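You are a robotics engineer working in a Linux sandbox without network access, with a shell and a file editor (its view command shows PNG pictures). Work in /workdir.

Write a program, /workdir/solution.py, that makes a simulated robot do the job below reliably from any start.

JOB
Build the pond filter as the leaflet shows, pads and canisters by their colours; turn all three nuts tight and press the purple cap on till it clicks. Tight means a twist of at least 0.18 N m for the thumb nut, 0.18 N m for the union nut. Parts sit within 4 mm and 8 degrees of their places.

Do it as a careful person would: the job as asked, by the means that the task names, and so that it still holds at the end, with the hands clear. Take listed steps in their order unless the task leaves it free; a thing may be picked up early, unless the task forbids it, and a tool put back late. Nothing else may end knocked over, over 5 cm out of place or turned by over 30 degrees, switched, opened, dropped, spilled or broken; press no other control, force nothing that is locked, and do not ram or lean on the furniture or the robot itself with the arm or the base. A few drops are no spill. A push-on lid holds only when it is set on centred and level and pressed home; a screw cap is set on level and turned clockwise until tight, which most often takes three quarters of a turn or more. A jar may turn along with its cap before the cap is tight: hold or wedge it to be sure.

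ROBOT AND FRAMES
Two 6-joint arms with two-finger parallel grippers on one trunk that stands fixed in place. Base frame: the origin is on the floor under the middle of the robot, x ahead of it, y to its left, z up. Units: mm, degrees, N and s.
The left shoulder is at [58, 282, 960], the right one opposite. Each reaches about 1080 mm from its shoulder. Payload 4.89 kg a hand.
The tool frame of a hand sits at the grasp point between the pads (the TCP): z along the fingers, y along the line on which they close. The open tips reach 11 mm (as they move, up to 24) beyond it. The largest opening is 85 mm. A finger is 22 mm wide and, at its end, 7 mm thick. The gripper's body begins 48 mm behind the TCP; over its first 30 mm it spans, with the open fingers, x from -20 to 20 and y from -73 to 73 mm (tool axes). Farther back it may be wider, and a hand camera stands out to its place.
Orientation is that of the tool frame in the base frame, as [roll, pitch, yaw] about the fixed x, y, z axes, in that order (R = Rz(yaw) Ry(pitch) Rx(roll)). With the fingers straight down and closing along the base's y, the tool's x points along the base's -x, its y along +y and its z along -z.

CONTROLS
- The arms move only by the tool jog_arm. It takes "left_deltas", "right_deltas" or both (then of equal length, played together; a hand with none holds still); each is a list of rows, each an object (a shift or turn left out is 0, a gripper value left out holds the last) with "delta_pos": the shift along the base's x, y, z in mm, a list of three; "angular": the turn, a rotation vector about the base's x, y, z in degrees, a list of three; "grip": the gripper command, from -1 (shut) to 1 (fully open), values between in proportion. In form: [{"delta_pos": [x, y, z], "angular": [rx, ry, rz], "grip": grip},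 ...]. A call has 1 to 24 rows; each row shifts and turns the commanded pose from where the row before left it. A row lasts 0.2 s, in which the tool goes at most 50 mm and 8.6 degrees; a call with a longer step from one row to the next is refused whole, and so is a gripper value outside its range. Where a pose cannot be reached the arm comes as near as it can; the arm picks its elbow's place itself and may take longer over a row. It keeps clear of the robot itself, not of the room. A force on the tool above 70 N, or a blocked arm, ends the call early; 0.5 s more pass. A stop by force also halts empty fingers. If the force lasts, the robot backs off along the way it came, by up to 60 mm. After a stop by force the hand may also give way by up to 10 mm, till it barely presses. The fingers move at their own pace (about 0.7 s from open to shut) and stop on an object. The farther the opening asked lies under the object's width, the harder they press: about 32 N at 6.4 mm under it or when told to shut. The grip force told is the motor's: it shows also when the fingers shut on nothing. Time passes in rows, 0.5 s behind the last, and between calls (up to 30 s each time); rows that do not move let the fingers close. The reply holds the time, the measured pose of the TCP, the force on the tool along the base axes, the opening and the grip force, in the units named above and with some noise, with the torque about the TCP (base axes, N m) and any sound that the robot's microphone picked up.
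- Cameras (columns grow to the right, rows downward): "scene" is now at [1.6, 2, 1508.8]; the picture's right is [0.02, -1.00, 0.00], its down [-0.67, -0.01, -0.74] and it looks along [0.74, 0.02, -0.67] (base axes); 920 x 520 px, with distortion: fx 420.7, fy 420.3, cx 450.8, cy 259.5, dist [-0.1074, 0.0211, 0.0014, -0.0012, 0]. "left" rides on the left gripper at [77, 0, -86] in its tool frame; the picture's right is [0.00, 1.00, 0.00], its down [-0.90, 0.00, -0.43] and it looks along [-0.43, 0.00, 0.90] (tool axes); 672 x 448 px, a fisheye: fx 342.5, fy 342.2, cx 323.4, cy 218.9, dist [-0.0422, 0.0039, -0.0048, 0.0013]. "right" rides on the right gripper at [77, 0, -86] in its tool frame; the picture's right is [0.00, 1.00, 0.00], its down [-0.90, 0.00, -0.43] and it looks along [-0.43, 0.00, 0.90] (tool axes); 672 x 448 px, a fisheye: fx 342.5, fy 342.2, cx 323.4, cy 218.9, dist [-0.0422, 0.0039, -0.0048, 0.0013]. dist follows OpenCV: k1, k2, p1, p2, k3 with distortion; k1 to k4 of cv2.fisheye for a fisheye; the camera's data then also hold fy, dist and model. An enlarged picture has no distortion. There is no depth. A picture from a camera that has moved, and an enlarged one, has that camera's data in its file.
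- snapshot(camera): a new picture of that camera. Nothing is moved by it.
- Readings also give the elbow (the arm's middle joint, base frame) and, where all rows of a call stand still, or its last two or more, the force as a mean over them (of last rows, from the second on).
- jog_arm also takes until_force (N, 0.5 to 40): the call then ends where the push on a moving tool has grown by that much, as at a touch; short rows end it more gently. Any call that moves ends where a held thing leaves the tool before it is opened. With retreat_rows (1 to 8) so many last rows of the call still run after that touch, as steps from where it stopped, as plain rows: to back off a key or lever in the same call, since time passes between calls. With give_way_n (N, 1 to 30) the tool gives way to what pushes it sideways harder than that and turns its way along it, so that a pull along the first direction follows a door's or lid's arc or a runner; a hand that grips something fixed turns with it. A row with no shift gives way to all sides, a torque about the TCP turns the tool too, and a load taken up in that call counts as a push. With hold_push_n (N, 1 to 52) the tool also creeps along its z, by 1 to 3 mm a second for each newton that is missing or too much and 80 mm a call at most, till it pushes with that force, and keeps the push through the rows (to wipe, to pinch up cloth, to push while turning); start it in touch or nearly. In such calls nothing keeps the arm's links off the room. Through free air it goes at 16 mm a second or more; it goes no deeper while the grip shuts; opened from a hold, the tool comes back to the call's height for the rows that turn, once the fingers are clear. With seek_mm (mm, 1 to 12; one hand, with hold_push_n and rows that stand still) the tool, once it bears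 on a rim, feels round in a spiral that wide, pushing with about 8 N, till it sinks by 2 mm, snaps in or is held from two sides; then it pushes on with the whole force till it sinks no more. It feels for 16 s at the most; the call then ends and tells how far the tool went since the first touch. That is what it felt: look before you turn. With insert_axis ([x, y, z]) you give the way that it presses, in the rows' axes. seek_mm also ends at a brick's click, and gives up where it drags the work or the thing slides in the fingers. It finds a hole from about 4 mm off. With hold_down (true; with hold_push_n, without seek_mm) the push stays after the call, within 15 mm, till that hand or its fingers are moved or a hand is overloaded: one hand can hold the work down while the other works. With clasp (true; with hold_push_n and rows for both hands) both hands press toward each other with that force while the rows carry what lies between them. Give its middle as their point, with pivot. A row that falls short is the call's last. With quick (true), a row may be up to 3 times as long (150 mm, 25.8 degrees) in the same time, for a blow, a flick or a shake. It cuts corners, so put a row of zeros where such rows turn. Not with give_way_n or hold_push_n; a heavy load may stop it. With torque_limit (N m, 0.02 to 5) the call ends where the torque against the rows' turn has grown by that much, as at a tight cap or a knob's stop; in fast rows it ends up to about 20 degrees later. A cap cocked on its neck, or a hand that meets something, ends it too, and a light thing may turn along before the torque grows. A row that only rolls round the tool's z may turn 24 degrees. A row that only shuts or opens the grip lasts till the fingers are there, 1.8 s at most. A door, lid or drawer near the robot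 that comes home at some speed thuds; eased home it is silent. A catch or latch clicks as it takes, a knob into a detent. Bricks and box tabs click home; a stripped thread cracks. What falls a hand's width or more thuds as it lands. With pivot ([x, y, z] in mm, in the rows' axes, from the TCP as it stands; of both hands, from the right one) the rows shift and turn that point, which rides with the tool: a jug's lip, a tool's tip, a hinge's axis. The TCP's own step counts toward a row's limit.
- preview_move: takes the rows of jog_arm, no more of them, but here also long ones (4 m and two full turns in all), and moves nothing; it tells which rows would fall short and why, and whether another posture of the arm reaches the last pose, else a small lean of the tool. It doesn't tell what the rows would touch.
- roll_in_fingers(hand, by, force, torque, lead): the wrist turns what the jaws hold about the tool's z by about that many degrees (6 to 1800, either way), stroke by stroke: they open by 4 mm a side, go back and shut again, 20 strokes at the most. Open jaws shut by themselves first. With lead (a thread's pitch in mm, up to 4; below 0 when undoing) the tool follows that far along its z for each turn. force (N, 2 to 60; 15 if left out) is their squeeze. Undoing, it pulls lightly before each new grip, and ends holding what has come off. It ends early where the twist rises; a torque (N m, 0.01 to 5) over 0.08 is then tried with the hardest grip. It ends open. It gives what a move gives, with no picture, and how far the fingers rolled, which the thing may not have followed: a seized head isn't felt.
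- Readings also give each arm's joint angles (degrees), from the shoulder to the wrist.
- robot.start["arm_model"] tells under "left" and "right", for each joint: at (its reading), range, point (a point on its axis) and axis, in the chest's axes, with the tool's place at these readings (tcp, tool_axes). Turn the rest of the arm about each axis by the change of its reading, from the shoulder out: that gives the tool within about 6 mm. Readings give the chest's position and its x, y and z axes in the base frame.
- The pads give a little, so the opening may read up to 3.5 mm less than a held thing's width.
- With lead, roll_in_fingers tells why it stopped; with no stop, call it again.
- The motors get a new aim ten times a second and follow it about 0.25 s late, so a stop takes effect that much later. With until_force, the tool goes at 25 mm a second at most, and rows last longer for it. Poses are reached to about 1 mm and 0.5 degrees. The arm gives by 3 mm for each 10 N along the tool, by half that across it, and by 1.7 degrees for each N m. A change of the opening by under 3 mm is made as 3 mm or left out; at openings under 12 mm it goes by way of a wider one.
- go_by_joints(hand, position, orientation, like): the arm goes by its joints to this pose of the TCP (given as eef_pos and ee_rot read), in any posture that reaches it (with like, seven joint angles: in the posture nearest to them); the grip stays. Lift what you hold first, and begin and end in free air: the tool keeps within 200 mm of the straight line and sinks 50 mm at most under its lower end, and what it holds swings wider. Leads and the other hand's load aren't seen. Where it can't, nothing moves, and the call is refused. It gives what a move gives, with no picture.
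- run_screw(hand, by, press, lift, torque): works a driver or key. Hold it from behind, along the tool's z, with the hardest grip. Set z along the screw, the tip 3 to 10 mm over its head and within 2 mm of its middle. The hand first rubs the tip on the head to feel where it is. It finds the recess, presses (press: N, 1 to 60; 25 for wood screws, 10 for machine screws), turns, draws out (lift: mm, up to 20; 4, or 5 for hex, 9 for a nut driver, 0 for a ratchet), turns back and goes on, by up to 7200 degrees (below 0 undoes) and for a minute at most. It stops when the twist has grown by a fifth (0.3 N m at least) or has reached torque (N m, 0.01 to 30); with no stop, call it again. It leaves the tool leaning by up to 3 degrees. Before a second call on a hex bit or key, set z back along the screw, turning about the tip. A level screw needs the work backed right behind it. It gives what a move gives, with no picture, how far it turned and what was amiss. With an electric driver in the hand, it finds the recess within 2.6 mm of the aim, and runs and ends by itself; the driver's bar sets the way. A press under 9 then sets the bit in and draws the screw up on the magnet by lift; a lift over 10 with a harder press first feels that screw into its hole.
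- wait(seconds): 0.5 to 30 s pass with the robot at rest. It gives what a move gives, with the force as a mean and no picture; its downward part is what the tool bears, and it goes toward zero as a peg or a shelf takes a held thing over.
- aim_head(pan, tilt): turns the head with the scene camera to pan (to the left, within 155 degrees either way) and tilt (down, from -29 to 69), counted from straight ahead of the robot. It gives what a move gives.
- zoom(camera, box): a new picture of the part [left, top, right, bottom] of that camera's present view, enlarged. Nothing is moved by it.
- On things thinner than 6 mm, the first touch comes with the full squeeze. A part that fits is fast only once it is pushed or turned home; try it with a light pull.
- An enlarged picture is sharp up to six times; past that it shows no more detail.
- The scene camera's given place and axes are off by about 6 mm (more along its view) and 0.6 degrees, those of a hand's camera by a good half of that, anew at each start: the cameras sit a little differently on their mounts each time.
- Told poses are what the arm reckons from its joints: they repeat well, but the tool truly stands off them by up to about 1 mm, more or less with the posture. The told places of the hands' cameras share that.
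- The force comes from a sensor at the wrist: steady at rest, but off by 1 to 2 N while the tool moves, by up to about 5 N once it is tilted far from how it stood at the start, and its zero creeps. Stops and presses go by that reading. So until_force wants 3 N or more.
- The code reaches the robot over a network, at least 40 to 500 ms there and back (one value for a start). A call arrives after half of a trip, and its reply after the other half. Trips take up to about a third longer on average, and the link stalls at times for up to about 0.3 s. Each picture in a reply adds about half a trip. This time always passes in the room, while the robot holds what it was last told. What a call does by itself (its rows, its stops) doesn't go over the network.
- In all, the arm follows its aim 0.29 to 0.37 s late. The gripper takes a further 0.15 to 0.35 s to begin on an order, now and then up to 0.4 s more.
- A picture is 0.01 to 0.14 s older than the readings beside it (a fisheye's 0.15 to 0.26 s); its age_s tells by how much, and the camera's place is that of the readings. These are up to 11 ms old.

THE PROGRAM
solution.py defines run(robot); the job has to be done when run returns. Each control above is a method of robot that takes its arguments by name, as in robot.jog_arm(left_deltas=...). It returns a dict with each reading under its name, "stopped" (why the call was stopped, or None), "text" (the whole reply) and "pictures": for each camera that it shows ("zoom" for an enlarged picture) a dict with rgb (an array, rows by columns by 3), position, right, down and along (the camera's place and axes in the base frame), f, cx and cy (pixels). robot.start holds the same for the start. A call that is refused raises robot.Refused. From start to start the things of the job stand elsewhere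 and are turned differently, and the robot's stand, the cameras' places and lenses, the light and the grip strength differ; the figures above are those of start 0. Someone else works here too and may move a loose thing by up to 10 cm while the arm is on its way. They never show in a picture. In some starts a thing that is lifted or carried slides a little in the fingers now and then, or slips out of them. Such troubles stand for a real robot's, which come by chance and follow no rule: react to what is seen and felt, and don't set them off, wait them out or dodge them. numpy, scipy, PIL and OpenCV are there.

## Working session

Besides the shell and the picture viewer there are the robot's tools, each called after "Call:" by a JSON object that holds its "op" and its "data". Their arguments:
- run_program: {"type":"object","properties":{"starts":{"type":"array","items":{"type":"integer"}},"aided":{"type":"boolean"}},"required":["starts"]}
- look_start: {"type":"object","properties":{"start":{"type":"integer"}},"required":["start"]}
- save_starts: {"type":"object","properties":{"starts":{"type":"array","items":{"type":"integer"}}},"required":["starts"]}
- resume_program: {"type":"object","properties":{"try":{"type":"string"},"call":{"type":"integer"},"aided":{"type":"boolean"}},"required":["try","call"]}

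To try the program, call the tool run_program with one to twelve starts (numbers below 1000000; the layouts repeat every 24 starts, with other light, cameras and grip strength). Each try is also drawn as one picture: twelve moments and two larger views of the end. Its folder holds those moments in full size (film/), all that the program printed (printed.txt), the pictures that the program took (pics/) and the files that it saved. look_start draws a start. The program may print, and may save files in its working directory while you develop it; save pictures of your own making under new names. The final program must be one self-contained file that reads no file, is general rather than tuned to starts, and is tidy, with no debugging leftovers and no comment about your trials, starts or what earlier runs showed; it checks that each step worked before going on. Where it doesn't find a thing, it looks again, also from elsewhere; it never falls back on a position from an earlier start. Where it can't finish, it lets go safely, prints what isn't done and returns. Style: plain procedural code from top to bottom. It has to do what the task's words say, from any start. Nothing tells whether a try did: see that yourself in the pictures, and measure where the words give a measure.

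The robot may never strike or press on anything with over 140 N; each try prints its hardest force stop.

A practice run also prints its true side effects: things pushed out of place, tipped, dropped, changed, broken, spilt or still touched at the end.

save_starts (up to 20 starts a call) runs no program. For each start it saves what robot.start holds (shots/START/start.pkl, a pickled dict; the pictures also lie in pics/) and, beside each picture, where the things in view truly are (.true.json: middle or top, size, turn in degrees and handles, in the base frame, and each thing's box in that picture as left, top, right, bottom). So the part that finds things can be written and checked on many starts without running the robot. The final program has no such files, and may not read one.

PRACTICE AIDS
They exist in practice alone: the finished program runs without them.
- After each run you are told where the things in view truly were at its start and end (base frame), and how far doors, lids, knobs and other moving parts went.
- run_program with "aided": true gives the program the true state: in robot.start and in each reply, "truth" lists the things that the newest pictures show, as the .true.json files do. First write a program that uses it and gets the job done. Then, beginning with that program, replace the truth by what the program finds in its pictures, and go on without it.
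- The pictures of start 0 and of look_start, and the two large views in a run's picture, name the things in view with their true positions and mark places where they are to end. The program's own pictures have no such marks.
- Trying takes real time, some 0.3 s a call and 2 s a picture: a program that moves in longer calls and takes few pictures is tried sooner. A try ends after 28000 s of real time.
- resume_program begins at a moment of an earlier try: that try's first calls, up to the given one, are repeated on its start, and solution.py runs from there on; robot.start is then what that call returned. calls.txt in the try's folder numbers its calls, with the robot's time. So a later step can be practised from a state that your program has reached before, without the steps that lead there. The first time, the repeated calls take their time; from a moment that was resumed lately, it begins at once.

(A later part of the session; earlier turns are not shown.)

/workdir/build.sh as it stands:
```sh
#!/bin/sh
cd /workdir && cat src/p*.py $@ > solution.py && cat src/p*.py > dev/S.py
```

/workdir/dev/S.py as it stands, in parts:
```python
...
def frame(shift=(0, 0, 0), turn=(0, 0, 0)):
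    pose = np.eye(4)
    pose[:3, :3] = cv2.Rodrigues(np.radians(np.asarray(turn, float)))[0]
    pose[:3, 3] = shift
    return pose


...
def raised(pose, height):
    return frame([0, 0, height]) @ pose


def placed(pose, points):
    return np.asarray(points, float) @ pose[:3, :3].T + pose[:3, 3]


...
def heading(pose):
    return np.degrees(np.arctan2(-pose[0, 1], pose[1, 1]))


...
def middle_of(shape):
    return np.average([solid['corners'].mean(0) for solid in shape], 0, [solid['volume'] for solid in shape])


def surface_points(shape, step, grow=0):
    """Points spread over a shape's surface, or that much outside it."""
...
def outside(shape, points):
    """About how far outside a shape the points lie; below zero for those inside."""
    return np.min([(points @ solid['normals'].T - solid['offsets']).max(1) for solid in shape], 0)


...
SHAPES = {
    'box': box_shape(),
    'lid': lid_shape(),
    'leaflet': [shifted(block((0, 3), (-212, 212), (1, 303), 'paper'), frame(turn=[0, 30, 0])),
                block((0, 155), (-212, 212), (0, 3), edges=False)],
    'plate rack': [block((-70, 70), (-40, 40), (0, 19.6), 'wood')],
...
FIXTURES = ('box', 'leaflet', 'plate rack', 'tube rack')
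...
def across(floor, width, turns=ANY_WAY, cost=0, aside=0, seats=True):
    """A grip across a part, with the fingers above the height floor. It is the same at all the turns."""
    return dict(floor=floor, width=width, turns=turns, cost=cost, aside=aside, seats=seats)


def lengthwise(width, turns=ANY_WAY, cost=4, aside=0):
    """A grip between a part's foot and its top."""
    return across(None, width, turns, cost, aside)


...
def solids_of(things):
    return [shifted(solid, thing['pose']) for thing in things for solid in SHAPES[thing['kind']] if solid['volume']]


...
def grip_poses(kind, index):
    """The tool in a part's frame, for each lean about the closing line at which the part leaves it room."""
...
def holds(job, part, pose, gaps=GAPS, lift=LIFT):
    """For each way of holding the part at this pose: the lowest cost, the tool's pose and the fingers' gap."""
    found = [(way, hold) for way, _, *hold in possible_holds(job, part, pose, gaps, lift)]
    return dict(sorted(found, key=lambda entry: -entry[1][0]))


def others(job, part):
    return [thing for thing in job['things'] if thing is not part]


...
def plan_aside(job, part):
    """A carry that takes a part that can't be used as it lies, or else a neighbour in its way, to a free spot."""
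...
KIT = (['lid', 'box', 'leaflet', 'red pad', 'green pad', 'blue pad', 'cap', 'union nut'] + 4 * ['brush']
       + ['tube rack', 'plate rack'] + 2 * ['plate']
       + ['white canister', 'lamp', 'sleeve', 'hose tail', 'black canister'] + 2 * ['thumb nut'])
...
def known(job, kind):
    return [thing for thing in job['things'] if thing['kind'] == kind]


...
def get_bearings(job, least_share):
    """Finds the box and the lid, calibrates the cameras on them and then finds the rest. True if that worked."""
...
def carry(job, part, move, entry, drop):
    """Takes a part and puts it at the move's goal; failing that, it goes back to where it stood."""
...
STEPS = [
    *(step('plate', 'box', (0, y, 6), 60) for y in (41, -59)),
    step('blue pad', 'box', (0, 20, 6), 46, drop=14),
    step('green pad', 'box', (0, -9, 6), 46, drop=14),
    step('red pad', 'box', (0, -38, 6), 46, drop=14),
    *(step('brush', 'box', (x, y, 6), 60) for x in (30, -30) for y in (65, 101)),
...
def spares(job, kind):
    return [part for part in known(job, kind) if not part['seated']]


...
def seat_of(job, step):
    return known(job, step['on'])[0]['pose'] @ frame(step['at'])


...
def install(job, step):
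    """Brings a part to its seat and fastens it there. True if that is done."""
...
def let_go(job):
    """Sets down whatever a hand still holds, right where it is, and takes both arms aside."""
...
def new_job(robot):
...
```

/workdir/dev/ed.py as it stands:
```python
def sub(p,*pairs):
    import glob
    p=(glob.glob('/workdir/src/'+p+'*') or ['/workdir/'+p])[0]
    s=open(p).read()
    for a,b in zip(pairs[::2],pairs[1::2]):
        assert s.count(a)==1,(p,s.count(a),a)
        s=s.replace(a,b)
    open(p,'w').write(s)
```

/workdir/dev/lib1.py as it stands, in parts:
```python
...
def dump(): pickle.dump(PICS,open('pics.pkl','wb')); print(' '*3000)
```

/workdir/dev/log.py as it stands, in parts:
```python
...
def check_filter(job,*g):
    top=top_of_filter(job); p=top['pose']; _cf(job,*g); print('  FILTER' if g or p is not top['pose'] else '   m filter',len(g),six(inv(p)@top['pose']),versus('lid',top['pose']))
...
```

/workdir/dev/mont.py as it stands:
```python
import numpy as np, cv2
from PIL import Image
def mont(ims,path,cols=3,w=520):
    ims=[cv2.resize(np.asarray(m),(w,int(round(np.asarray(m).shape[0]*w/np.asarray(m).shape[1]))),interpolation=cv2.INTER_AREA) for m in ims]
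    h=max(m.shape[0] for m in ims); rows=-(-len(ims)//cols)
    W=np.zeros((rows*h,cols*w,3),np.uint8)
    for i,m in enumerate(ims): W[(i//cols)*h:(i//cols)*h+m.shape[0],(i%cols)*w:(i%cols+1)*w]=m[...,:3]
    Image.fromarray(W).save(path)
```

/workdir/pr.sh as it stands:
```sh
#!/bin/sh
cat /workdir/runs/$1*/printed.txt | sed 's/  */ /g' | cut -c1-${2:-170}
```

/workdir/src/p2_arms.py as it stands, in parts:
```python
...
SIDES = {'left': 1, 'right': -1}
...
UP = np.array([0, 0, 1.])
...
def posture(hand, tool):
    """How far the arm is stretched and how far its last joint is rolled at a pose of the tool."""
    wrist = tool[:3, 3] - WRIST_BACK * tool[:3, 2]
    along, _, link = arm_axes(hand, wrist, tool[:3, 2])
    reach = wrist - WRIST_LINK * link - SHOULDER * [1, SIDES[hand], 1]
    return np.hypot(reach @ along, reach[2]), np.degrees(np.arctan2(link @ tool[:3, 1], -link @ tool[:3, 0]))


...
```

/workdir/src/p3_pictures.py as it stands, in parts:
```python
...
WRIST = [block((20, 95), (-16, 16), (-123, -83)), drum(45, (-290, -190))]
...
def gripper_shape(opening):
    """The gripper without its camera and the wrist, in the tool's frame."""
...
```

View /workdir/pics/a.png

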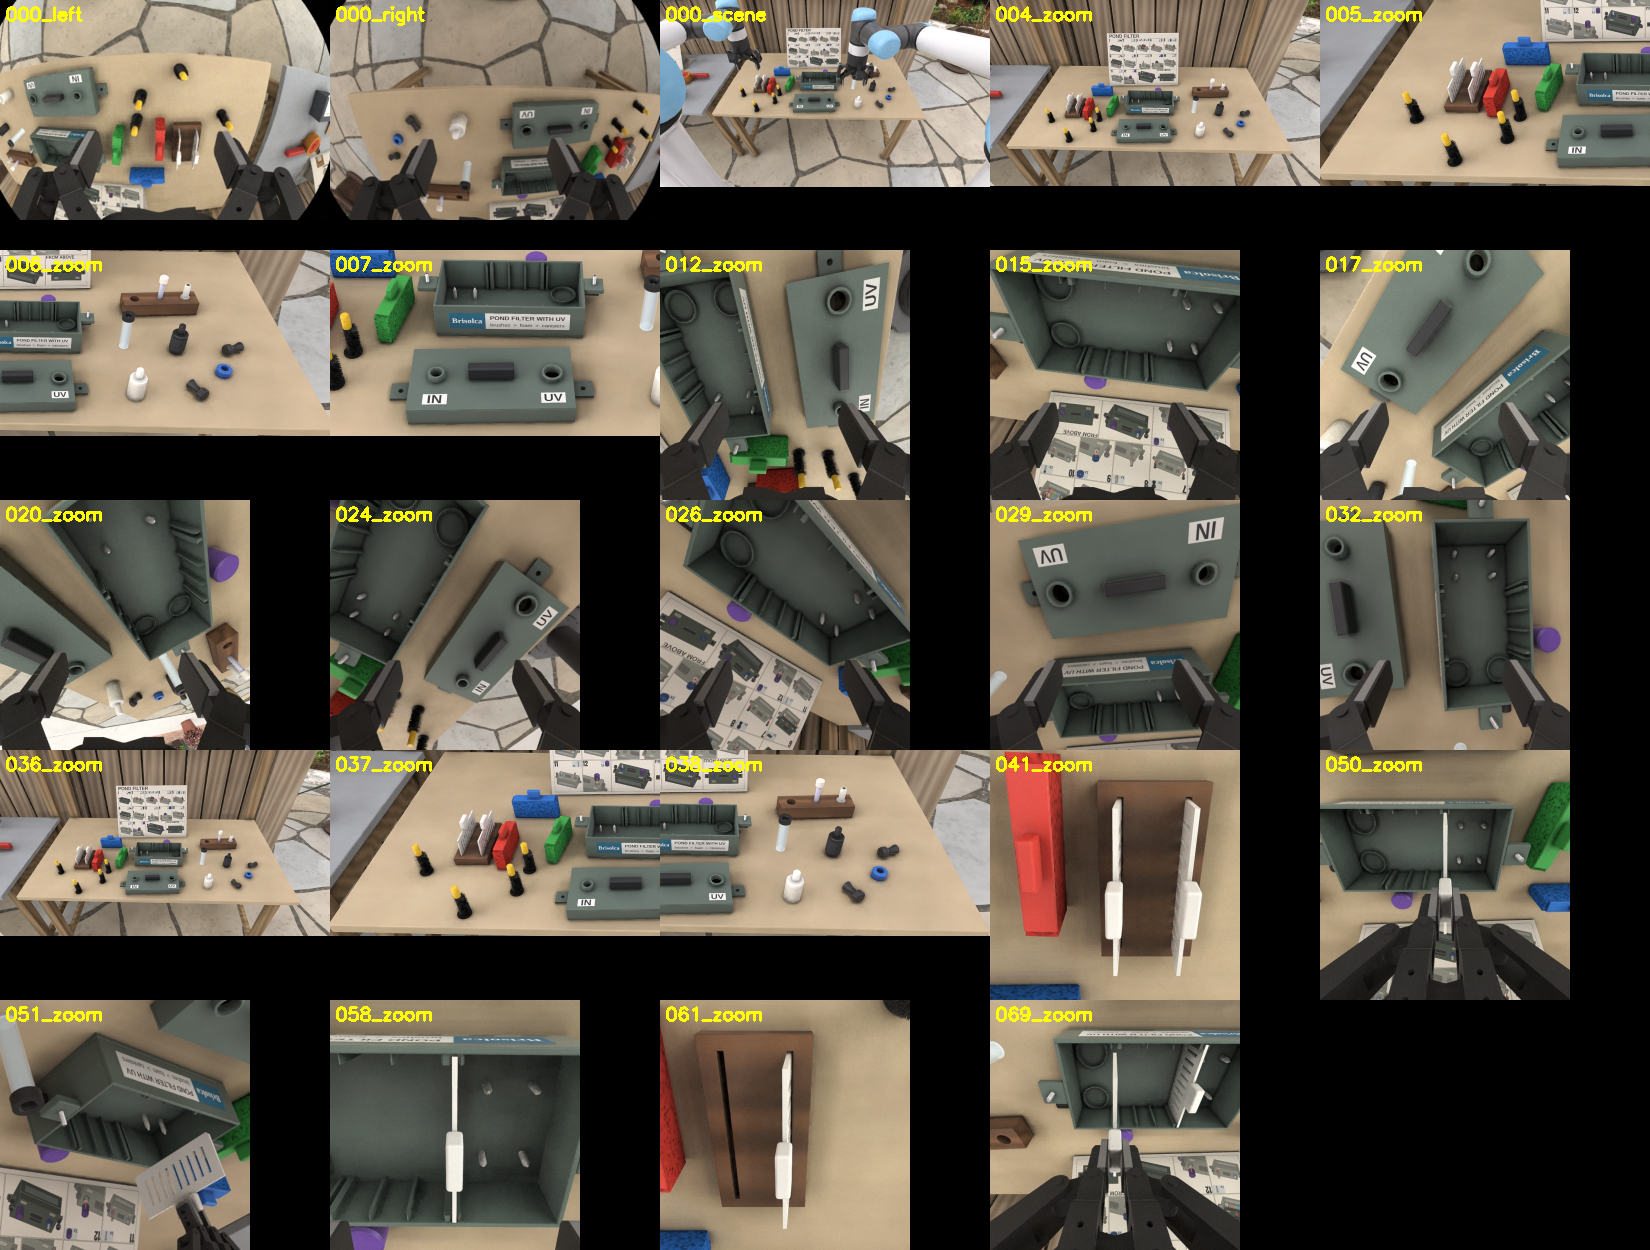

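```bash
cd /workdir && head -c 900 shots/22/pics/000_scene.true.json; python - <<'E'
import json,glob
for s in list(range(24))+[46,70]:
    T={}
    for f in glob.glob(f'shots/{s}/pics/*.true.json'):
        d=json.load(open(f)); d=d if isinstance(d,list) else d.get('things',d)
        for t in d:
            if 'centre' in t: T[(t['name'],tuple(round(x) for x in t['centre']))]=t
    if s==22: print(sorted(T))
    l=[k[1] for k in T if k[0]=='filter lid'][0]
    print(s,l,len(T),[(k[0],k[1][0],k[1][1]-l[1]) for k in T if k[1][0]>930 and abs(k[1][1]-l[1])<240 and 'leaflet' not in k[0]], 'cap',[k[1] for k in T if 'cap' in k[0]])
E
cat dev/g8.py | head -60
```

```text
{"time_s": 0.0, "things": [{"name": "filter brush", "centre": [712.0, 320.0, 781.0], "size": [33.0, 31.0, 82.0], "yaw": -41.0, "tilt": 0, "foot_top_z": [740.0, 822.0], "box": [310, 258, 328, 291]}, {"name": "filter brush", "centre": [770.0, 548.0, 781.0], "size": [33.0, 31.0, 82.0], "yaw": 4.0, "tilt": 0, "foot_top_z": [740.0, 822.0], "box": [221, 238, 241, 271]}, {"name": "filter brush", "centre": [782.0, 306.0, 781.0], "size": [33.0, 31.0, 82.0], "yaw": -31.0, "tilt": 0, "foot_top_z": [740.0, 822.0], "box": [325, 236, 341, 269]}, {"name": "filter brush", "centre": [644.0, 418.0, 781.0], "size": [33.0, 31.0, 82.0], "yaw": 177.0, "tilt": 0, "foot_top_z": [740.0, 822.0], "box": [257, 280, 278, 313]}, {"name": "slotted plate", "centre": [865.0, 470.0, 787.0], "size": [10.0, 118.0, 82.0], "yaw": -90.0, "tilt": 3, "foot_top_z": [746.0, 828.0], "box": [263, 206, 282, 250]}, {"name": "slotted 0 (715, 0, 769) 16 [] cap []
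1 (715, 63, 769) 16 [] cap []
2 (712, 83, 769) 16 [] cap []
3 (749, 46, 769) 16 [('medium foam pad', 1022, 215)] cap []
4 (760, 101, 769) 16 [] cap []
5 (714, 6, 769) 16 [('filter brush', 1008, 198)] cap []
6 (679, 68, 769) 16 [] cap []
7 (727, 1, 769) 16 [] cap []
8 (699, 24, 769) 16 [] cap []
9 (696, 84, 769) 16 [] cap []
10 (701, 153, 769) 16 [('filter brush', 993, 145), ('filter brush', 981, 238)] cap []
11 (700, 114, 769) 16 [('medium foam pad', 935, 179), ('quartz sleeve', 967, -209)] cap []
12 (695, 82, 769) 16 [] cap []
13 (727, 99, 769) 16 [] cap []
14 (744, 93, 769) 16 [] cap []
15 (696, 51, 769) 16 [('filter brush', 953, 156)] cap []
16 (723, 93, 769) 16 [] cap []
17 (708, 135, 769) 16 [('coarse foam pad', 1042, 212)] cap []
18 (705, 169, 769) 16 [('coarse foam pad', 981, 225)] cap []
19 (727, 72, 769) 16 [('fine foam pad', 1049, 190)] cap []
20 (738, 116, 769) 16 [] cap []
21 (696, 199, 769) 16 [('quartz sleeve', 999, -161)] cap []
[('carbon canister', (843, -312, 781)), ('coarse foam pad', (992, 328, 781)), ('filter brush', (644, 418, 781)), ('filter brush', (712, 320, 781)), ('filter brush', (770, 548, 781)), ('filter brush', (782, 306, 781)), ('filter lid', (700, 72, 769)), ('fine foam pad', (838, 369, 781)), ('hose tail', (1013, -361, 794)), ('medium foam pad', (862, 246, 781)), ('quartz sleeve', (852, -183, 792)), ('slotted plate', (865, 470, 787)), ('slotted plate', (866, 422, 787)), ('thumb nut', (840, -448, 753)), ('ultraviolet lamp', (1009, -293, 796)), ('zeolite canister', (692, -192, 781))]
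22 (700, 72, 769) 16 [] cap []
23 (741, 99, 769) 16 [] cap []
46 (700, 72, 769) 16 [] cap []
70 (700, 72, 769) 16 [] cap []
from dv import *
import glob,collections
rng=np.random.default_rng(int(sys.argv[1])); N=int(sys.argv[2])
F=sorted(glob.glob('/workdir/runs/02[2-8]_*/job*.pkl'))
def hits(job,p,T,pts):
    q=placed(T,pts)
    return [t for t in others(job,p) if norm(t['pose'][:2,3]-T[:2,3])<400 and outside([s for s in SHAPES[t['kind']] if s['volume']],placed(inv(t['pose']),q)).min()<0.3]
def sample():
  while True:
    f=F[rng.integers(len(F))]; job=pickle.load(open(f,'rb'))
    if job['done']>=len(STEPS): continue
    job['misgrips']=[]; st=STEPS[job['done']]; kind=st['kind']; P=spares(job,kind)
    if not is_round(kind) or not P or len(job['things'])<len(KIT) or sum(t['seated'] for t in job['things'])<job['done']+1: continue
    p=P[rng.integers(len(P))]; R=resting(kind,90); R=frame(-placed(R,middle_of(SHAPES[kind]))*[1,1,0])@R; pts=surface_points(SHAPES[kind],3)
    a=rng.uniform(0,360); d=frame(turn=[0,0,a])[:3,0]; o=np.r_[p['pose'][:2,3],job['table']]; flip=180*rng.integers(2)
    for s in range(40,450,8):
        T=frame(o+s*d,[0,0,a+flip])@R; h=hits(job,p,T,pts[::7])
        if h: break
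    if not h or s==40 or not(h[0]['kind'] in FIXTURES or h[0]['seated']): continue
    hd=heading(h[0]['pose']); a2=hd+np.round((a-hd)/90)*90; c=o+(s-35)*d; d=frame(turn=[0,0,a2])[:3,0]; a2+=rng.normal(0,8)*rng.integers(3)
    for s in range(0,80):
        if hits(job,p,frame(c+s*d,[0,0,a2+flip])@R,pts): break
    if s in(0,79): continue
    p['pose']=frame(c+(s-1-rng.exponential(4))*d,[0,0,a2+flip])@R
    return f,job,p,h[0]['kind']
cnt=collections.Counter(); cases=[]
for it in range(N):
    f,job,p,h=sample(); job['things']=[t for t in job['things'] if t is p or t['seated'] or t['kind'] in FIXTURES or t['kind'] in SLOTS]
    n=len(holds(job,p,p['pose'])); cnt[h,bool(n)]+=1
    if not n:
        t=time.time(); r=plan_push(job,p); cases.append((job,p))
        print(p['kind'],p['pose'][:2,3].round(),h,placed(inv(known(job,h)[0]['pose'])@p['pose'],middle_of(SHAPES[p['kind']])).round(),p['pose'][:3,2],r[0],*((r[1],r[2][:3,2],r[3],r[4]) if len(r)>1 else ()),'%.0fs'%(time.time()-t),flush=True)
print(cnt); pickle.dump(cases,open(f'/tmp/cases{sys.argv[1]}.pkl','wb'))
```

```bash
cd /workdir && cat > dev/e40.py <<'E'
@guarded
def run(robot):
    job=new_job(robot); get_bearings(job,.8)
    for t in job['things']: print(t['kind'], (inv(job['box']['pose'])@t['pose'])[:3,3], '%.0f'%heading(t['pose']))
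E
./build.sh dev/log.py dev/e40.py; cat dev/dv.py
```

```text
import sys,pickle,time
sys.path.insert(0,'/workdir/dev')
from S import *
from mont import mont
np.set_printoptions(precision=2,suppress=True,linewidth=200)
STARTS=[0,1,2,3,4,5,6,7,9,10,15,16]
def draw(v,things,k=1,im=None,col=(0,255,0),step=2):
    if im is None: im=cv2.resize(v['rgb'],None,fx=k,fy=k,interpolation=cv2.INTER_CUBIC)
    for shape,pose in things:
        T=inv(v['pose'])@pose; eye=inv(T)[:3,3]; P,_=outline(shape,eye,step); Q=placed(T,P)
        ok=in_sight(v,Q)&~hidden(P,eye,shape)
        for x,y in pixels(v,Q[ok]): cv2.circle(im,(int(((x+.5)*k-.5)*16),int(((y+.5)*k-.5)*16)),12,col,-1,cv2.LINE_AA,4)
    return im
def six(T): return np.r_[T[:3,3],turn_between(np.eye(4),T)]
KIND={'filter brush':'brush','slotted plate':'plate','coarse foam pad':'blue pad','medium foam pad':'green pad','fine foam pad':'red pad','zeolite canister':'white canister','carbon canister':'black canister','filter lid':'lid','quartz sleeve':'sleeve','ultraviolet lamp':'lamp','hose tail':'hose tail','thumb nut':'thumb nut'}
def true_pose(t): return frame([*t['centre'][:2],t['foot_top_z'][0]],[0,0,t['yaw']+90])
def load7(s):
    C=pickle.load(open('/workdir/dev/cal7.pkl','rb'))[s]; d=pickle.load(open(f'/workdir/runs/007_start{s}/pics.pkl','rb'))
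    for v,c in zip(d['V'],C['cams']): v['raw']=v['pose']; v['pose']=c; v['tool']=v.get('told',np.eye(4)); v['opening']=85.
    return d['V'],d['truth'],C
def loadlog(run):
    import glob
    L=pickle.load(open(sorted(glob.glob(f'/workdir/runs/{run}*/log.pkl'),key=len)[0],'rb'))
    for v in L['views']:
        v['rgb']=cv2.imdecode(v['rgb'],1)[...,::-1].copy()
        v.setdefault('tool',v.get('told',np.eye(4)))
        if v['camera'] in SIDES: v['blinds']=[(gripper_shape(v['opening']+g),v['tool']@frame([1,0,1])) for g in(-1,3)]
    return L
def unpack(v):
    v=dict(v,rgb=cv2.imdecode(v['rgb'],1)[...,::-1].copy())
    if v['camera'] in SIDES: v['blinds']=[(gripper_shape(v['opening']+g),v['tool']@frame([1,0,1])) for g in(-1,3)]
    return v
KIND.update({'union nut':'union nut','lamp cap':'cap','filter tank':'box','plate holder':'plate rack','tube holder':'tube rack','filter leaflet':'leaflet'})
def centre(kind,pose): c=corners_of(SHAPES[kind]); return placed(pose,(c.min(0)+c.max(0))/2)
def truth_of(truth,kind,pose):
    c=centre(kind,pose); T=[t for t in truth if KIND.get(t['name'])==kind]
    if not T: return None
    t=min(T,key=lambda t:norm(t['centre']-c)); return t['centre']-c,t['yaw'],t['tilt']
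def crop(v,kind,p1,k=.9,dr=True):
    q=pixels(v,placed(inv(v['pose'])@p1,corners_of(SHAPES[kind]))); c=(q.min(0)+q.max(0))/2; r=np.ptp(q,axis=0).max()*k; s=180/r
    M=np.array([[s,0,180-s*c[0]],[0,s,180-s*c[1]]]); w=dict(v,rgb=cv2.warpAffine(v['rgb'],M,(360,360),flags=cv2.INTER_CUBIC),f=v['f']*s,centre=v['centre']*s+M[:,2])
    return draw(w,[(SHAPES[kind],p1)]*dr,1,step=2.5)
def job_at(run,n):
    import glob
    L=pickle.load(open(f'/workdir/runs/{run}/log.pkl','rb')); v=L['views'][n]
    f=max((int(f.split('job')[-1][:-4]),f) for f in glob.glob(f'/workdir/runs/{run}/job*.pkl') if int(f.split('job')[-1][:-4])<=v['call'])[1]
    job=pickle.load(open(f,'rb')); job['things']=v['things']; job['misgrips']=[]; job['box']=known(job,'box')[0]; return job
```

Call:
{"op": "run_program", "data": {"starts": [22], "aided": true}}

```text
start 22: the program ran to its end; ended at 82 s after 30 calls; force stops 0; side effects: none; picture: runs/041_start22/film.png
truly, at the start (base frame, mm): filter brush middle [712.0, 320.0, 781.0], turned -41.0 degrees; filter brush middle [770.0, 548.0, 781.0], turned 4.0 degrees; filter brush middle [782.0, 306.0, 781.0], turned -31.0 degrees; filter brush middle [644.0, 418.0, 781.0], turned 177.0 degrees; slotted plate middle [865.0, 470.0, 787.0], turned -90.0 degrees; slotted plate middle [866.0, 422.0, 787.0], turned -90.0 degrees; coarse foam pad middle [992.0, 328.0, 781.0], turned -179.0 degrees; medium foam pad middle [862.0, 246.0, 781.0], turned -101.0 degrees; fine foam pad middle [838.0, 369.0, 781.0], turned -92.0 degrees; zeolite canister middle [692.0, -192.0, 781.0], turned -147.0 degrees; carbon canister middle [843.0, -312.0, 781.0], turned -151.0 degrees; filter lid middle [700.0, 72.0, 769.0], turned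 -88.0 degrees; quartz sleeve middle [852.0, -183.0, 792.0], turned 111.0 degrees; ultraviolet lamp middle [1009.0, -293.0, 796.0], turned -86.0 degrees; hose tail middle [1013.0, -361.0, 794.0], turned -86.0 degrees; thumb nut middle [840.0, -448.0, 753.0], turned -67.0 degrees
truly, at the end (base frame, mm): filter brush middle [712.0, 320.0, 781.0], turned -41.0 degrees; filter brush middle [770.0, 548.0, 781.0], turned 4.0 degrees; filter brush middle [782.0, 306.0, 781.0], turned -31.0 degrees; filter brush middle [644.0, 418.0, 781.0], turned 177.0 degrees; slotted plate middle [865.0, 470.0, 787.0], turned -90.0 degrees; slotted plate middle [866.0, 422.0, 787.0], turned -90.0 degrees; coarse foam pad middle [992.0, 328.0, 781.0], turned -179.0 degrees; medium foam pad middle [862.0, 246.0, 781.0], turned -101.0 degrees; fine foam pad middle [838.0, 369.0, 781.0], turned -92.0 degrees; zeolite canister middle [692.0, -192.0, 781.0], turned -147.0 degrees; carbon canister middle [843.0, -312.0, 781.0], turned -151.0 degrees; filter lid middle [700.0, 72.0, 769.0], turned -88.0 degrees; quartz sleeve middle [852.0, -183.0, 792.0], turned 111.0 degrees; ultraviolet lamp middle [1009.0, -293.0, 796.0], turned -86.0 degrees; hose tail middle [1013.0, -361.0, 794.0], turned -86.0 degrees; thumb nut middle [840.0, -448.0, 753.0], turned -67.0 degrees
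```

```bash
cd /workdir && ./build.sh && ./pr.sh 041_start22 | head -40; cd dev && cat > n1.py <<'E'
from dv import *
import glob
job=pickle.load(open(glob.glob('/workdir/runs/041_start22/job*.pkl')[0],'rb'))
print([t['kind'] for t in job['things']])
cap=known(job,'cap')[0]
def show(tag):
    H=holds(job,cap,cap['pose']); print(tag,len(H),sorted([(round(h[0],1),w,h[2]) for w,h in H.items()])[:4])
show('start')
for s in STEPS[:-1]:
    p=spares(job,s['kind'])[0]; p.update(pose=seat_of(job,s),seated=True); show(s['kind'])
E
OPENBLAS_NUM_THREADS=1 python n1.py
```

```text
 SURVEY scene 0 3 missing [] 6s lying []
 m 4 box [-10.6 2.1 -0. 0. -0. -0.2] 0.80 
 m 4 lid [-6.3 2.1 -0. 0. 0. -0.1] 0.79 TRUE[-0.2 0.1 0. ] y-88 t0
calibrated 0.884 [890. 49.8 739.6 0. -0. 0.1] [-0.4 1.8 3.3 -0.3 0.3 -0.1] [-2.6 -3.3 3.2 -0.2 0. 0.1]
 SURVEY scene 12 20 missing [] 7s lying ['thumb nut', 'thumb nut']
 leaflet -87
== bearings True call 30
lid [-189.9 22.3 0. ] 3
box [-0. -0. 0.] 0
leaflet [239.2 39. 1. ] 3
red pad [-53.8 319.1 0. ] 178
green pad [-29.8 196. 0. ] 170
blue pad [100.7 277.6 -0. ] 92
cap [104.9 -42.9 0. ] 0
union nut [-125.1 -456.5 0. ] 0
brush [-178.6 271. 0. ] 0
brush [-107.9 257. 0. ] 0
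brush [-247.1 368.3 0. ] 0
brush [-120.8 498.6 0. ] 0
tube rack [ 118.8 -342.6 0. ] 4
plate rack [-24.9 399.2 -0. ] 1
plate [-26.7 419.3 6. ] 1
plate [-26.2 371.4 6. ] 0
white canister [-197.9 -241.6 0. ] -0
lamp [ 118. -342.5 6. ] 4
sleeve [ -37.8 -232.7 0. ] 0
hose tail [ 123.3 -410.7 29. ] 4
black canister [ -47.2 -361.8 0. ] 0
thumb nut [-169.5 -368.2 12. ] -60
thumb nut [ -40.7 -519. 12. ] -156
 
['lid', 'box', 'leaflet', 'red pad', 'green pad', 'blue pad', 'cap', 'union nut', 'brush', 'brush', 'brush', 'brush', 'tube rack', 'plate rack', 'plate', 'plate', 'white canister', 'lamp', 'sleeve', 'hose tail', 'black canister', 'thumb nut', 'thumb nut']
start 0 []
plate 0 []
plate 0 []
blue pad 0 []
green pad 0 []
red pad 0 []
brush 0 []
brush 0 []
brush 0 []
brush 0 []
black canister 0 []
white canister 0 []
lid 0 []
thumb nut 0 []
thumb nut 0 []
hose tail 0 []
union nut 0 []
sleeve 0 []
lamp 0 []
```

```bash
cd /workdir/dev && cat > n2.py <<'E'
from dv import *
import glob
job=pickle.load(open(glob.glob('/workdir/runs/041_start22/job*.pkl')[0],'rb'))
cap=known(job,'cap')[0]
walls=solids_of(others(job,cap))
print(sorted(grip_poses('cap',0)))
for op in (47,42):
  pts=surface_points(gripper_shape(op)+WRIST,3)
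  R=[]
  for lean,local in grip_poses('cap',0).items():
    for turn in range(0,360,5):
        tool=cap['pose']@frame(turn=turn*UP)@local
        for h in SIDES:
            st,ro=posture(h,tool)
            if st<818 and abs(ro)<170 and abs(lean)<60:
                d=outside(walls,placed(tool,pts)); R.append((round(d.min(),1),h,lean,turn,round(st),round(posture(h,raised(tool,100))[0]),round(posture(h,raised(tool,40))[0]),round(ro),pts[d.argmin()].round()))
  R.sort(key=lambda r:-r[0])
  for r in R[:25]: print(op,*r)
E
OPENBLAS_NUM_THREADS=1 python n2.py
```

```text
[-180, -120, -115, -110, -105, -100, -95, -90, -85, -80, -75, -70, -65, -60, -55, -50, -45, -40, -35, -30, -25, -20, -15, -10, -5, 0, 5, 10, 15, 20, 25, 30, 35, 40, 45, 50, 55, 60, 65, 70, 75, 80, 85, 90, 95, 100, 105, 110, 115, 120]
47 4.6 left -30 0 808 813 809 -16 [ 15.  58. -33.]
47 4.6 right -30 0 815 820 815 17 [ 15.  58. -33.]
47 4.6 left 30 180 808 813 809 164 [-15. -58. -33.]
47 4.6 right 30 180 815 820 815 -163 [-15. -58. -33.]
47 1.9 left -30 5 813 818 814 -21 [ 15.  58. -27.]
47 1.9 right -30 5 811 815 811 12 [ 15.  58. -27.]
47 1.9 left 30 185 813 818 814 159 [-15. -58. -27.]
47 1.9 right 30 185 811 815 811 -168 [-15. -58. -27.]
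47 1.7 left -35 0 796 799 796 -16 [ 15.  58. -33.]
47 1.7 right -35 0 803 805 802 16 [ 15.  58. -33.]
47 1.7 left -30 355 804 809 805 -11 [ 15. -58. -27.]
47 1.7 left 30 175 804 809 805 169 [-15.  58. -27.]
47 1.7 left 35 180 796 799 796 164 [-15. -58. -33.]
47 1.7 right 35 180 803 805 802 -164 [-15. -58. -33.]
47 0.9 left -25 350 816 823 818 -6 [ 15. -58. -24.]
47 -0.5 left -35 5 802 805 801 -21 [ 15.  58. -27.]
47 -0.5 right -35 5 798 800 797 12 [ 15.  58. -27.]
47 -0.5 left 35 185 802 805 801 159 [-15. -58. -27.]
47 -0.5 right 35 185 798 800 797 -168 [-15. -58. -27.]
47 -0.7 left -35 355 791 794 791 -11 [ 15. -58. -27.]
47 -0.7 right -35 355 808 811 808 21 [ 15. -58. -27.]
47 -0.7 left 35 175 791 794 791 169 [-15.  58. -27.]
47 -0.7 right 35 175 808 811 808 -159 [-15.  58. -27.]
47 -1.4 right -30 10 807 812 808 7 [ 15.  58. -24.]
47 -1.5 left -40 0 786 786 785 -15 [ 15. -58. -33.]
42 4.3 left -30 0 808 813 809 -16 [ 15. -55. -32.]
42 4.3 right -30 0 815 820 815 17 [ 15. -55. -32.]
42 4.3 left 30 180 808 813 809 164 [-15.  55. -32.]
42 4.3 right 30 180 815 820 815 -163 [-15.  55. -32.]
42 1.6 left -30 5 813 818 814 -21 [ 15.  55. -29.]
42 1.6 right -30 5 811 815 811 12 [ 15.  55. -29.]
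42 1.6 left -30 355 804 809 805 -11 [ 15. -49. -29.]
42 1.6 left -25 350 816 823 818 -6 [ 15. -49. -26.]
42 1.6 left 30 175 804 809 805 169 [-15.  49. -29.]
42 1.6 left 30 185 813 818 814 159 [-15. -55. -29.]
42 1.6 right 30 185 811 815 811 -168 [-15. -55. -29.]
42 1.5 left -35 0 796 799 796 -16 [ 15. -55. -32.]
42 1.5 right -35 0 803 805 802 16 [ 15. -55. -32.]
42 1.5 left 35 180 796 799 796 164 [-15.  55. -32.]
42 1.5 right 35 180 803 805 802 -164 [-15.  55. -32.]
42 -0.7 right -30 10 807 812 808 7 [ 15.  55. -26.]
42 -0.7 left -30 350 801 806 801 -6 [ 15. -49. -26.]
42 -1.0 left -40 0 786 786 785 -15 [ 15. -55. -32.]
42 -1.0 right -40 0 793 793 791 16 [ 15. -55. -32.]
42 -1.0 left 40 180 786 786 785 165 [-15.  55. -32.]
42 -1.0 right 40 180 793 793 791 -164 [-15.  55. -32.]
42 -1.1 left -35 5 802 805 801 -21 [ 15.  55. -29.]
42 -1.1 right -35 5 798 800 797 12 [ 15.  55. -29.]
42 -1.1 left -35 355 791 794 791 -11 [ 15. -52. -29.]
42 -1.1 right -35 355 808 811 808 21 [ 15. -52. -29.]
```

```bash
cd /workdir/dev
cat > n3.py <<'E'
from dv import *
import glob,re
seen={}
for d in sorted(glob.glob('/workdir/runs/0[2-4]*_start*')):
    s=int(d.split('start')[-1])%24; F=sorted(glob.glob(d+'/job*.pkl'),key=lambda f:int(re.findall(r'job(\d+)',f)[0]))
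    if F:
        j=pickle.load(open(F[0],'rb'))
        if j.get('done')==0 and len(j['things'])==len(KIT): seen[s]=j
pickle.dump(seen,open('/tmp/layouts.pkl','wb'))
im=np.full((700,1500,3),255,np.uint8)
def P(p): return (int(750-p[1]),int(350-p[0]))
cv2.rectangle(im,P((-64,-124)),P((64,124)),(0,0,0),1)
C={'cap':(200,0,200),'union nut':(255,0,0),'thumb nut':(0,0,0),'sleeve':(0,160,0),'brush':(0,200,220),'white canister':(150,150,150),'black canister':(150,150,150)}
for s,j in sorted(seen.items()):
    B=inv(j['box']['pose'])
    print(s,j['box']['pose'][:2,3].round(),[(k,(B@t['pose'])[:2,3].round().tolist()) for k in('leaflet','cap','union nut') for t in known(j,k)])
    for t in j['things']:
        if t['kind'] in C: cv2.circle(im,P(placed(B@t['pose'],middle_of(SHAPES[t['kind']]))),6,C[t['kind']],-1)
cv2.imwrite('../pics/a.png',im)
E
OPENBLAS_NUM_THREADS=1 python n3.py
```

```text
0 [890.  -0.] [('leaflet', [74.0, 35.0]), ('cap', [84.0, -473.0]), ('union nut', [-59.0, -457.0])]
1 [891.  99.] [('leaflet', [183.0, -22.0]), ('cap', [-93.0, -489.0]), ('union nut', [136.0, -355.0])]
2 [890.  50.] [('leaflet', [146.0, -26.0]), ('cap', [-160.0, -224.0]), ('union nut', [-63.0, -218.0])]
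3 [940.  50.] [('leaflet', [217.0, 88.0]), ('cap', [28.0, -368.0]), ('union nut', [-63.0, -467.0])]
4 [940. 100.] [('leaflet', [149.0, -50.0]), ('cap', [109.0, -375.0]), ('union nut', [-108.0, -342.0])]
5 [890.  -1.] [('leaflet', [130.0, -54.0]), ('cap', [-149.0, -225.0]), ('union nut', [-181.0, -556.0])]
6 [890.  50.] [('leaflet', [87.0, -48.0]), ('cap', [91.0, -412.0]), ('union nut', [183.0, -307.0])]
7 [890.  -0.] [('leaflet', [182.0, 97.0]), ('cap', [-138.0, -233.0]), ('union nut', [-109.0, -320.0])]
8 [890.  49.] [('leaflet', [165.0, 5.0]), ('cap', [74.0, -320.0]), ('union nut', [-160.0, -459.0])]
9 [890. 100.] [('leaflet', [139.0, 13.0]), ('cap', [-60.0, -494.0]), ('union nut', [-55.0, -372.0])]
10 [890. 150.] [('leaflet', [198.0, -61.0]), ('cap', [125.0, -321.0]), ('union nut', [-46.0, -466.0])]
11 [890. 100.] [('leaflet', [154.0, -114.0]), ('cap', [-179.0, -332.0]), ('union nut', [76.0, -352.0])]
12 [890. 100.] [('leaflet', [128.0, 95.0]), ('cap', [145.0, -218.0]), ('union nut', [-87.0, -531.0])]
13 [890. 100.] [('leaflet', [178.0, 68.0]), ('cap', [-150.0, -209.0]), ('union nut', [38.0, -469.0])]
14 [890. 100.] [('leaflet', [175.0, -100.0]), ('cap', [-102.0, -209.0]), ('union nut', [-241.0, -407.0])]
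15 [890.   0.] [('leaflet', [169.0, 4.0]), ('cap', [75.0, -247.0]), ('union nut', [-204.0, -155.0])]
16 [890.  99.] [('leaflet', [110.0, -95.0]), ('cap', [-77.0, -245.0]), ('union nut', [-70.0, -410.0])]
17 [890. 100.] [('leaflet', [206.0, -42.0]), ('cap', [-120.0, -281.0]), ('union nut', [3.0, -366.0])]
18 [890. 150.] [('leaflet', [208.0, 12.0]), ('cap', [140.0, -349.0]), ('union nut', [-57.0, -548.0])]
19 [890.  -1.] [('leaflet', [85.0, -2.0]), ('cap', [-104.0, -448.0]), ('union nut', [-98.0, -342.0])]
22 [890.  50.] [('leaflet', [239.0, 39.0]), ('cap', [105.0, -43.0]), ('union nut', [-125.0, -457.0])]
```

View /workdir/pics/a.png

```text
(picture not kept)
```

```bash
cd /workdir/dev && python - <<'E'
from ed import sub
sub('p6', """    'cap': [across(25, 40), across(6, 40, cost=8), lengthwise(44)],
""", """    'cap': [across(25, 40), across(6, 40, cost=8), lengthwise(44),
            *(across(30, 40, cost=20, aside=aside, seats=False) for aside in (-4, 4))],
""")
sub('p9', '''def bring(job, step):
''', '''def hemmed_in(job):
    """Yields the parts that the growing filter would leave too little room to grip by the time they are needed."""
    later = dict(job, things=[thing for thing in job['things'] if thing['kind'] in FIXTURES])
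    for step in STEPS:
        yield from (part for part in spares(job, step['kind']) if len(holds(later, part, part['pose'])) < 3)
        later['things'].append(dict(kind=step['kind'], pose=seat_of(later, step)))


def make_room(job):
    """Takes such parts to free spots while the box is still empty."""
    for _ in range(8):
        move = next(filter(None, (plan_aside(job, part) for part in hemmed_in(job))), None)
        if not move:
            break
        carry(job, move['part'], move)


def bring(job, step):
''', """            while remaining and install(job, remaining[0]):
""", """            make_room(job)
            while remaining and install(job, remaining[0]):
""")
sub('p8', "def carry(job, part, move, entry, drop):", "def carry(job, part, move, entry=0, drop=0):")
E
../build.sh; cat > n4.py <<'E'
from dv import *
L=pickle.load(open('/tmp/layouts.pkl','rb'))
job=L[22]; cap=known(job,'cap')[0]; P=cap['pose']
for dx in (-10,-6,-3,-1.5,0,1.5,3,10,20,40,60):
    print(dx,[len(holds(job,cap,frame([dx,dy,0])@P)) for dy in (-80,-40,-10,-3,0,3,40,80,140)])
print([(w,round(h[0],1),h[2]) for w,h in holds(job,cap,P).items()])
t=time.time(); m=plan_aside(job,cap); print(m and (m['way'],m['goal'][:3,3],m['cost']),time.time()-t)
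for s,job in sorted(L.items()):
    job['misgrips']=[]; t=time.time()
    later = dict(job, things=[thing for thing in job['things'] if thing['kind'] in FIXTURES]); R=[]
    for st in STEPS:
        for p in spares(job,st['kind']):
            H=holds(later,p,p['pose']); R.append((len(H),round(min([h[0] for h in H.values()]+[99])),st['kind']))
        later['things'].append(dict(kind=st['kind'], pose=seat_of(later, st)))
    print(s,sorted(set(R))[:3],max(R,key=lambda r:r[1]),'%.0fs'%(time.time()-t),flush=True)
E
OPENBLAS_NUM_THREADS=1 timeout 560 python n4.py
```

```text
-10 [11, 0, 0, 0, 0, 0, 1, 2, 5]
-6 [13, 1, 0, 0, 0, 0, 1, 3, 7]
-3 [17, 2, 2, 2, 2, 1, 3, 5, 10]
-1.5 [17, 3, 3, 2, 2, 2, 4, 7, 13]
0 [19, 4, 2, 1, 2, 2, 5, 8, 15]
1.5 [21, 5, 3, 1, 2, 2, 5, 8, 16]
3 [21, 3, 1, 2, 2, 2, 5, 8, 18]
10 [15, 5, 3, 3, 3, 4, 8, 11, 24]
20 [12, 3, 3, 5, 3, 5, 9, 15, 24]
40 [4, 0, 0, 0, 0, 1, 4, 11, 20]
60 [0, 0, 0, 0, 0, 0, 0, 3, 17]
[(('left', 4, -40), np.float64(44.5), 7), (('left', 4, -35), np.float64(34.8), 7)]
(('left', 4, -35), array([ 650.  , -110.  ,  739.61]), np.float64(60.726231295632076)) 30.39294695854187
0 [(20, 2, 'hose tail'), (20, 2, 'lamp'), (20, 2, 'union nut')] (116, 3, 'green pad') 16s
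1 [(12, 3, 'union nut'), (21, 2, 'hose tail'), (28, 2, 'lamp')] (12, 3, 'union nut') 13s
2 [(18, 2, 'lamp'), (21, 2, 'hose tail'), (21, 2, 'sleeve')] (62, 4, 'red pad') 12s
3 [(20, 2, 'union nut'), (21, 2, 'sleeve'), (22, 2, 'hose tail')] (24, 4, 'brush') 10s
4 [(21, 2, 'hose tail'), (22, 2, 'lamp'), (29, 2, 'union nut')] (42, 4, 'cap') 11s
5 [(1, 17, 'thumb nut'), (20, 2, 'union nut'), (21, 2, 'hose tail')] (1, 17, 'thumb nut') 11s
6 [(5, 8, 'union nut'), (21, 2, 'hose tail'), (21, 2, 'lamp')] (27, 17, 'green pad') 12s
7 [(20, 2, 'lamp'), (21, 2, 'hose tail'), (26, 3, 'brush')] (26, 3, 'brush') 11s
8 [(20, 2, 'union nut'), (21, 2, 'hose tail'), (22, 2, 'lamp')] (24, 4, 'brush') 11s
9 [(19, 2, 'lamp'), (20, 2, 'hose tail'), (25, 2, 'union nut')] (66, 2, 'plate') 11s
10 [(20, 2, 'union nut'), (28, 2, 'hose tail'), (28, 3, 'brush')] (28, 3, 'brush') 10s
11 [(19, 2, 'union nut'), (20, 3, 'sleeve'), (24, 2, 'hose tail')] (20, 3, 'sleeve') 12s
12 [(20, 2, 'union nut'), (21, 2, 'hose tail'), (26, 2, 'lamp')] (34, 5, 'cap') 11s
13 [(16, 2, 'sleeve'), (20, 2, 'union nut'), (23, 2, 'hose tail')] (46, 2, 'plate') 11s
14 [(17, 3, 'sleeve'), (22, 2, 'hose tail'), (22, 2, 'plate')] (24, 4, 'brush') 10s
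15 [(21, 2, 'hose tail'), (21, 2, 'lamp'), (30, 2, 'brush')] (70, 3, 'thumb nut') 11s
16 [(16, 3, 'sleeve'), (21, 2, 'hose tail'), (22, 2, 'union nut')] (39, 4, 'thumb nut') 12s
17 [(16, 3, 'lamp'), (18, 2, 'hose tail'), (20, 2, 'union nut')] (20, 19, 'blue pad') 11s
18 [(20, 2, 'union nut'), (23, 2, 'hose tail'), (28, 2, 'plate')] (42, 4, 'cap') 11s
19 [(2, 26, 'red pad'), (21, 2, 'hose tail'), (21, 2, 'lamp')] (2, 26, 'red pad') 12s
22 [(0, 99, 'cap'), (14, 3, 'lamp'), (16, 3, 'hose tail')] (0, 99, 'cap') 11s
```

```bash
cd /workdir/dev && python - <<'E'
from ed import sub
sub('p9', "if len(holds(later, part, part['pose'])) < 3)", "if not holds(later, part, part['pose']))", "would leave too little room to grip", "would leave no room to grip")
sub('dev/log.py', "    get_bearings(job,.8)\n", "    get_bearings(job,.8); make_room(job)\n")
E
cd .. && cat > dev/e40.py <<'E'
@guarded
def run(robot):
    job=new_job(robot); get_bearings(job,.8); make_room(job)
    for t in known(job,'cap'): print(t['kind'], (inv(job['box']['pose'])@t['pose'])[:3,3], '%.0f'%heading(t['pose']))
    check_filter(job,job['box']['pose']); let_go(job)
E
./build.sh dev/log.py dev/e40.py
```

```text
(no output)
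```

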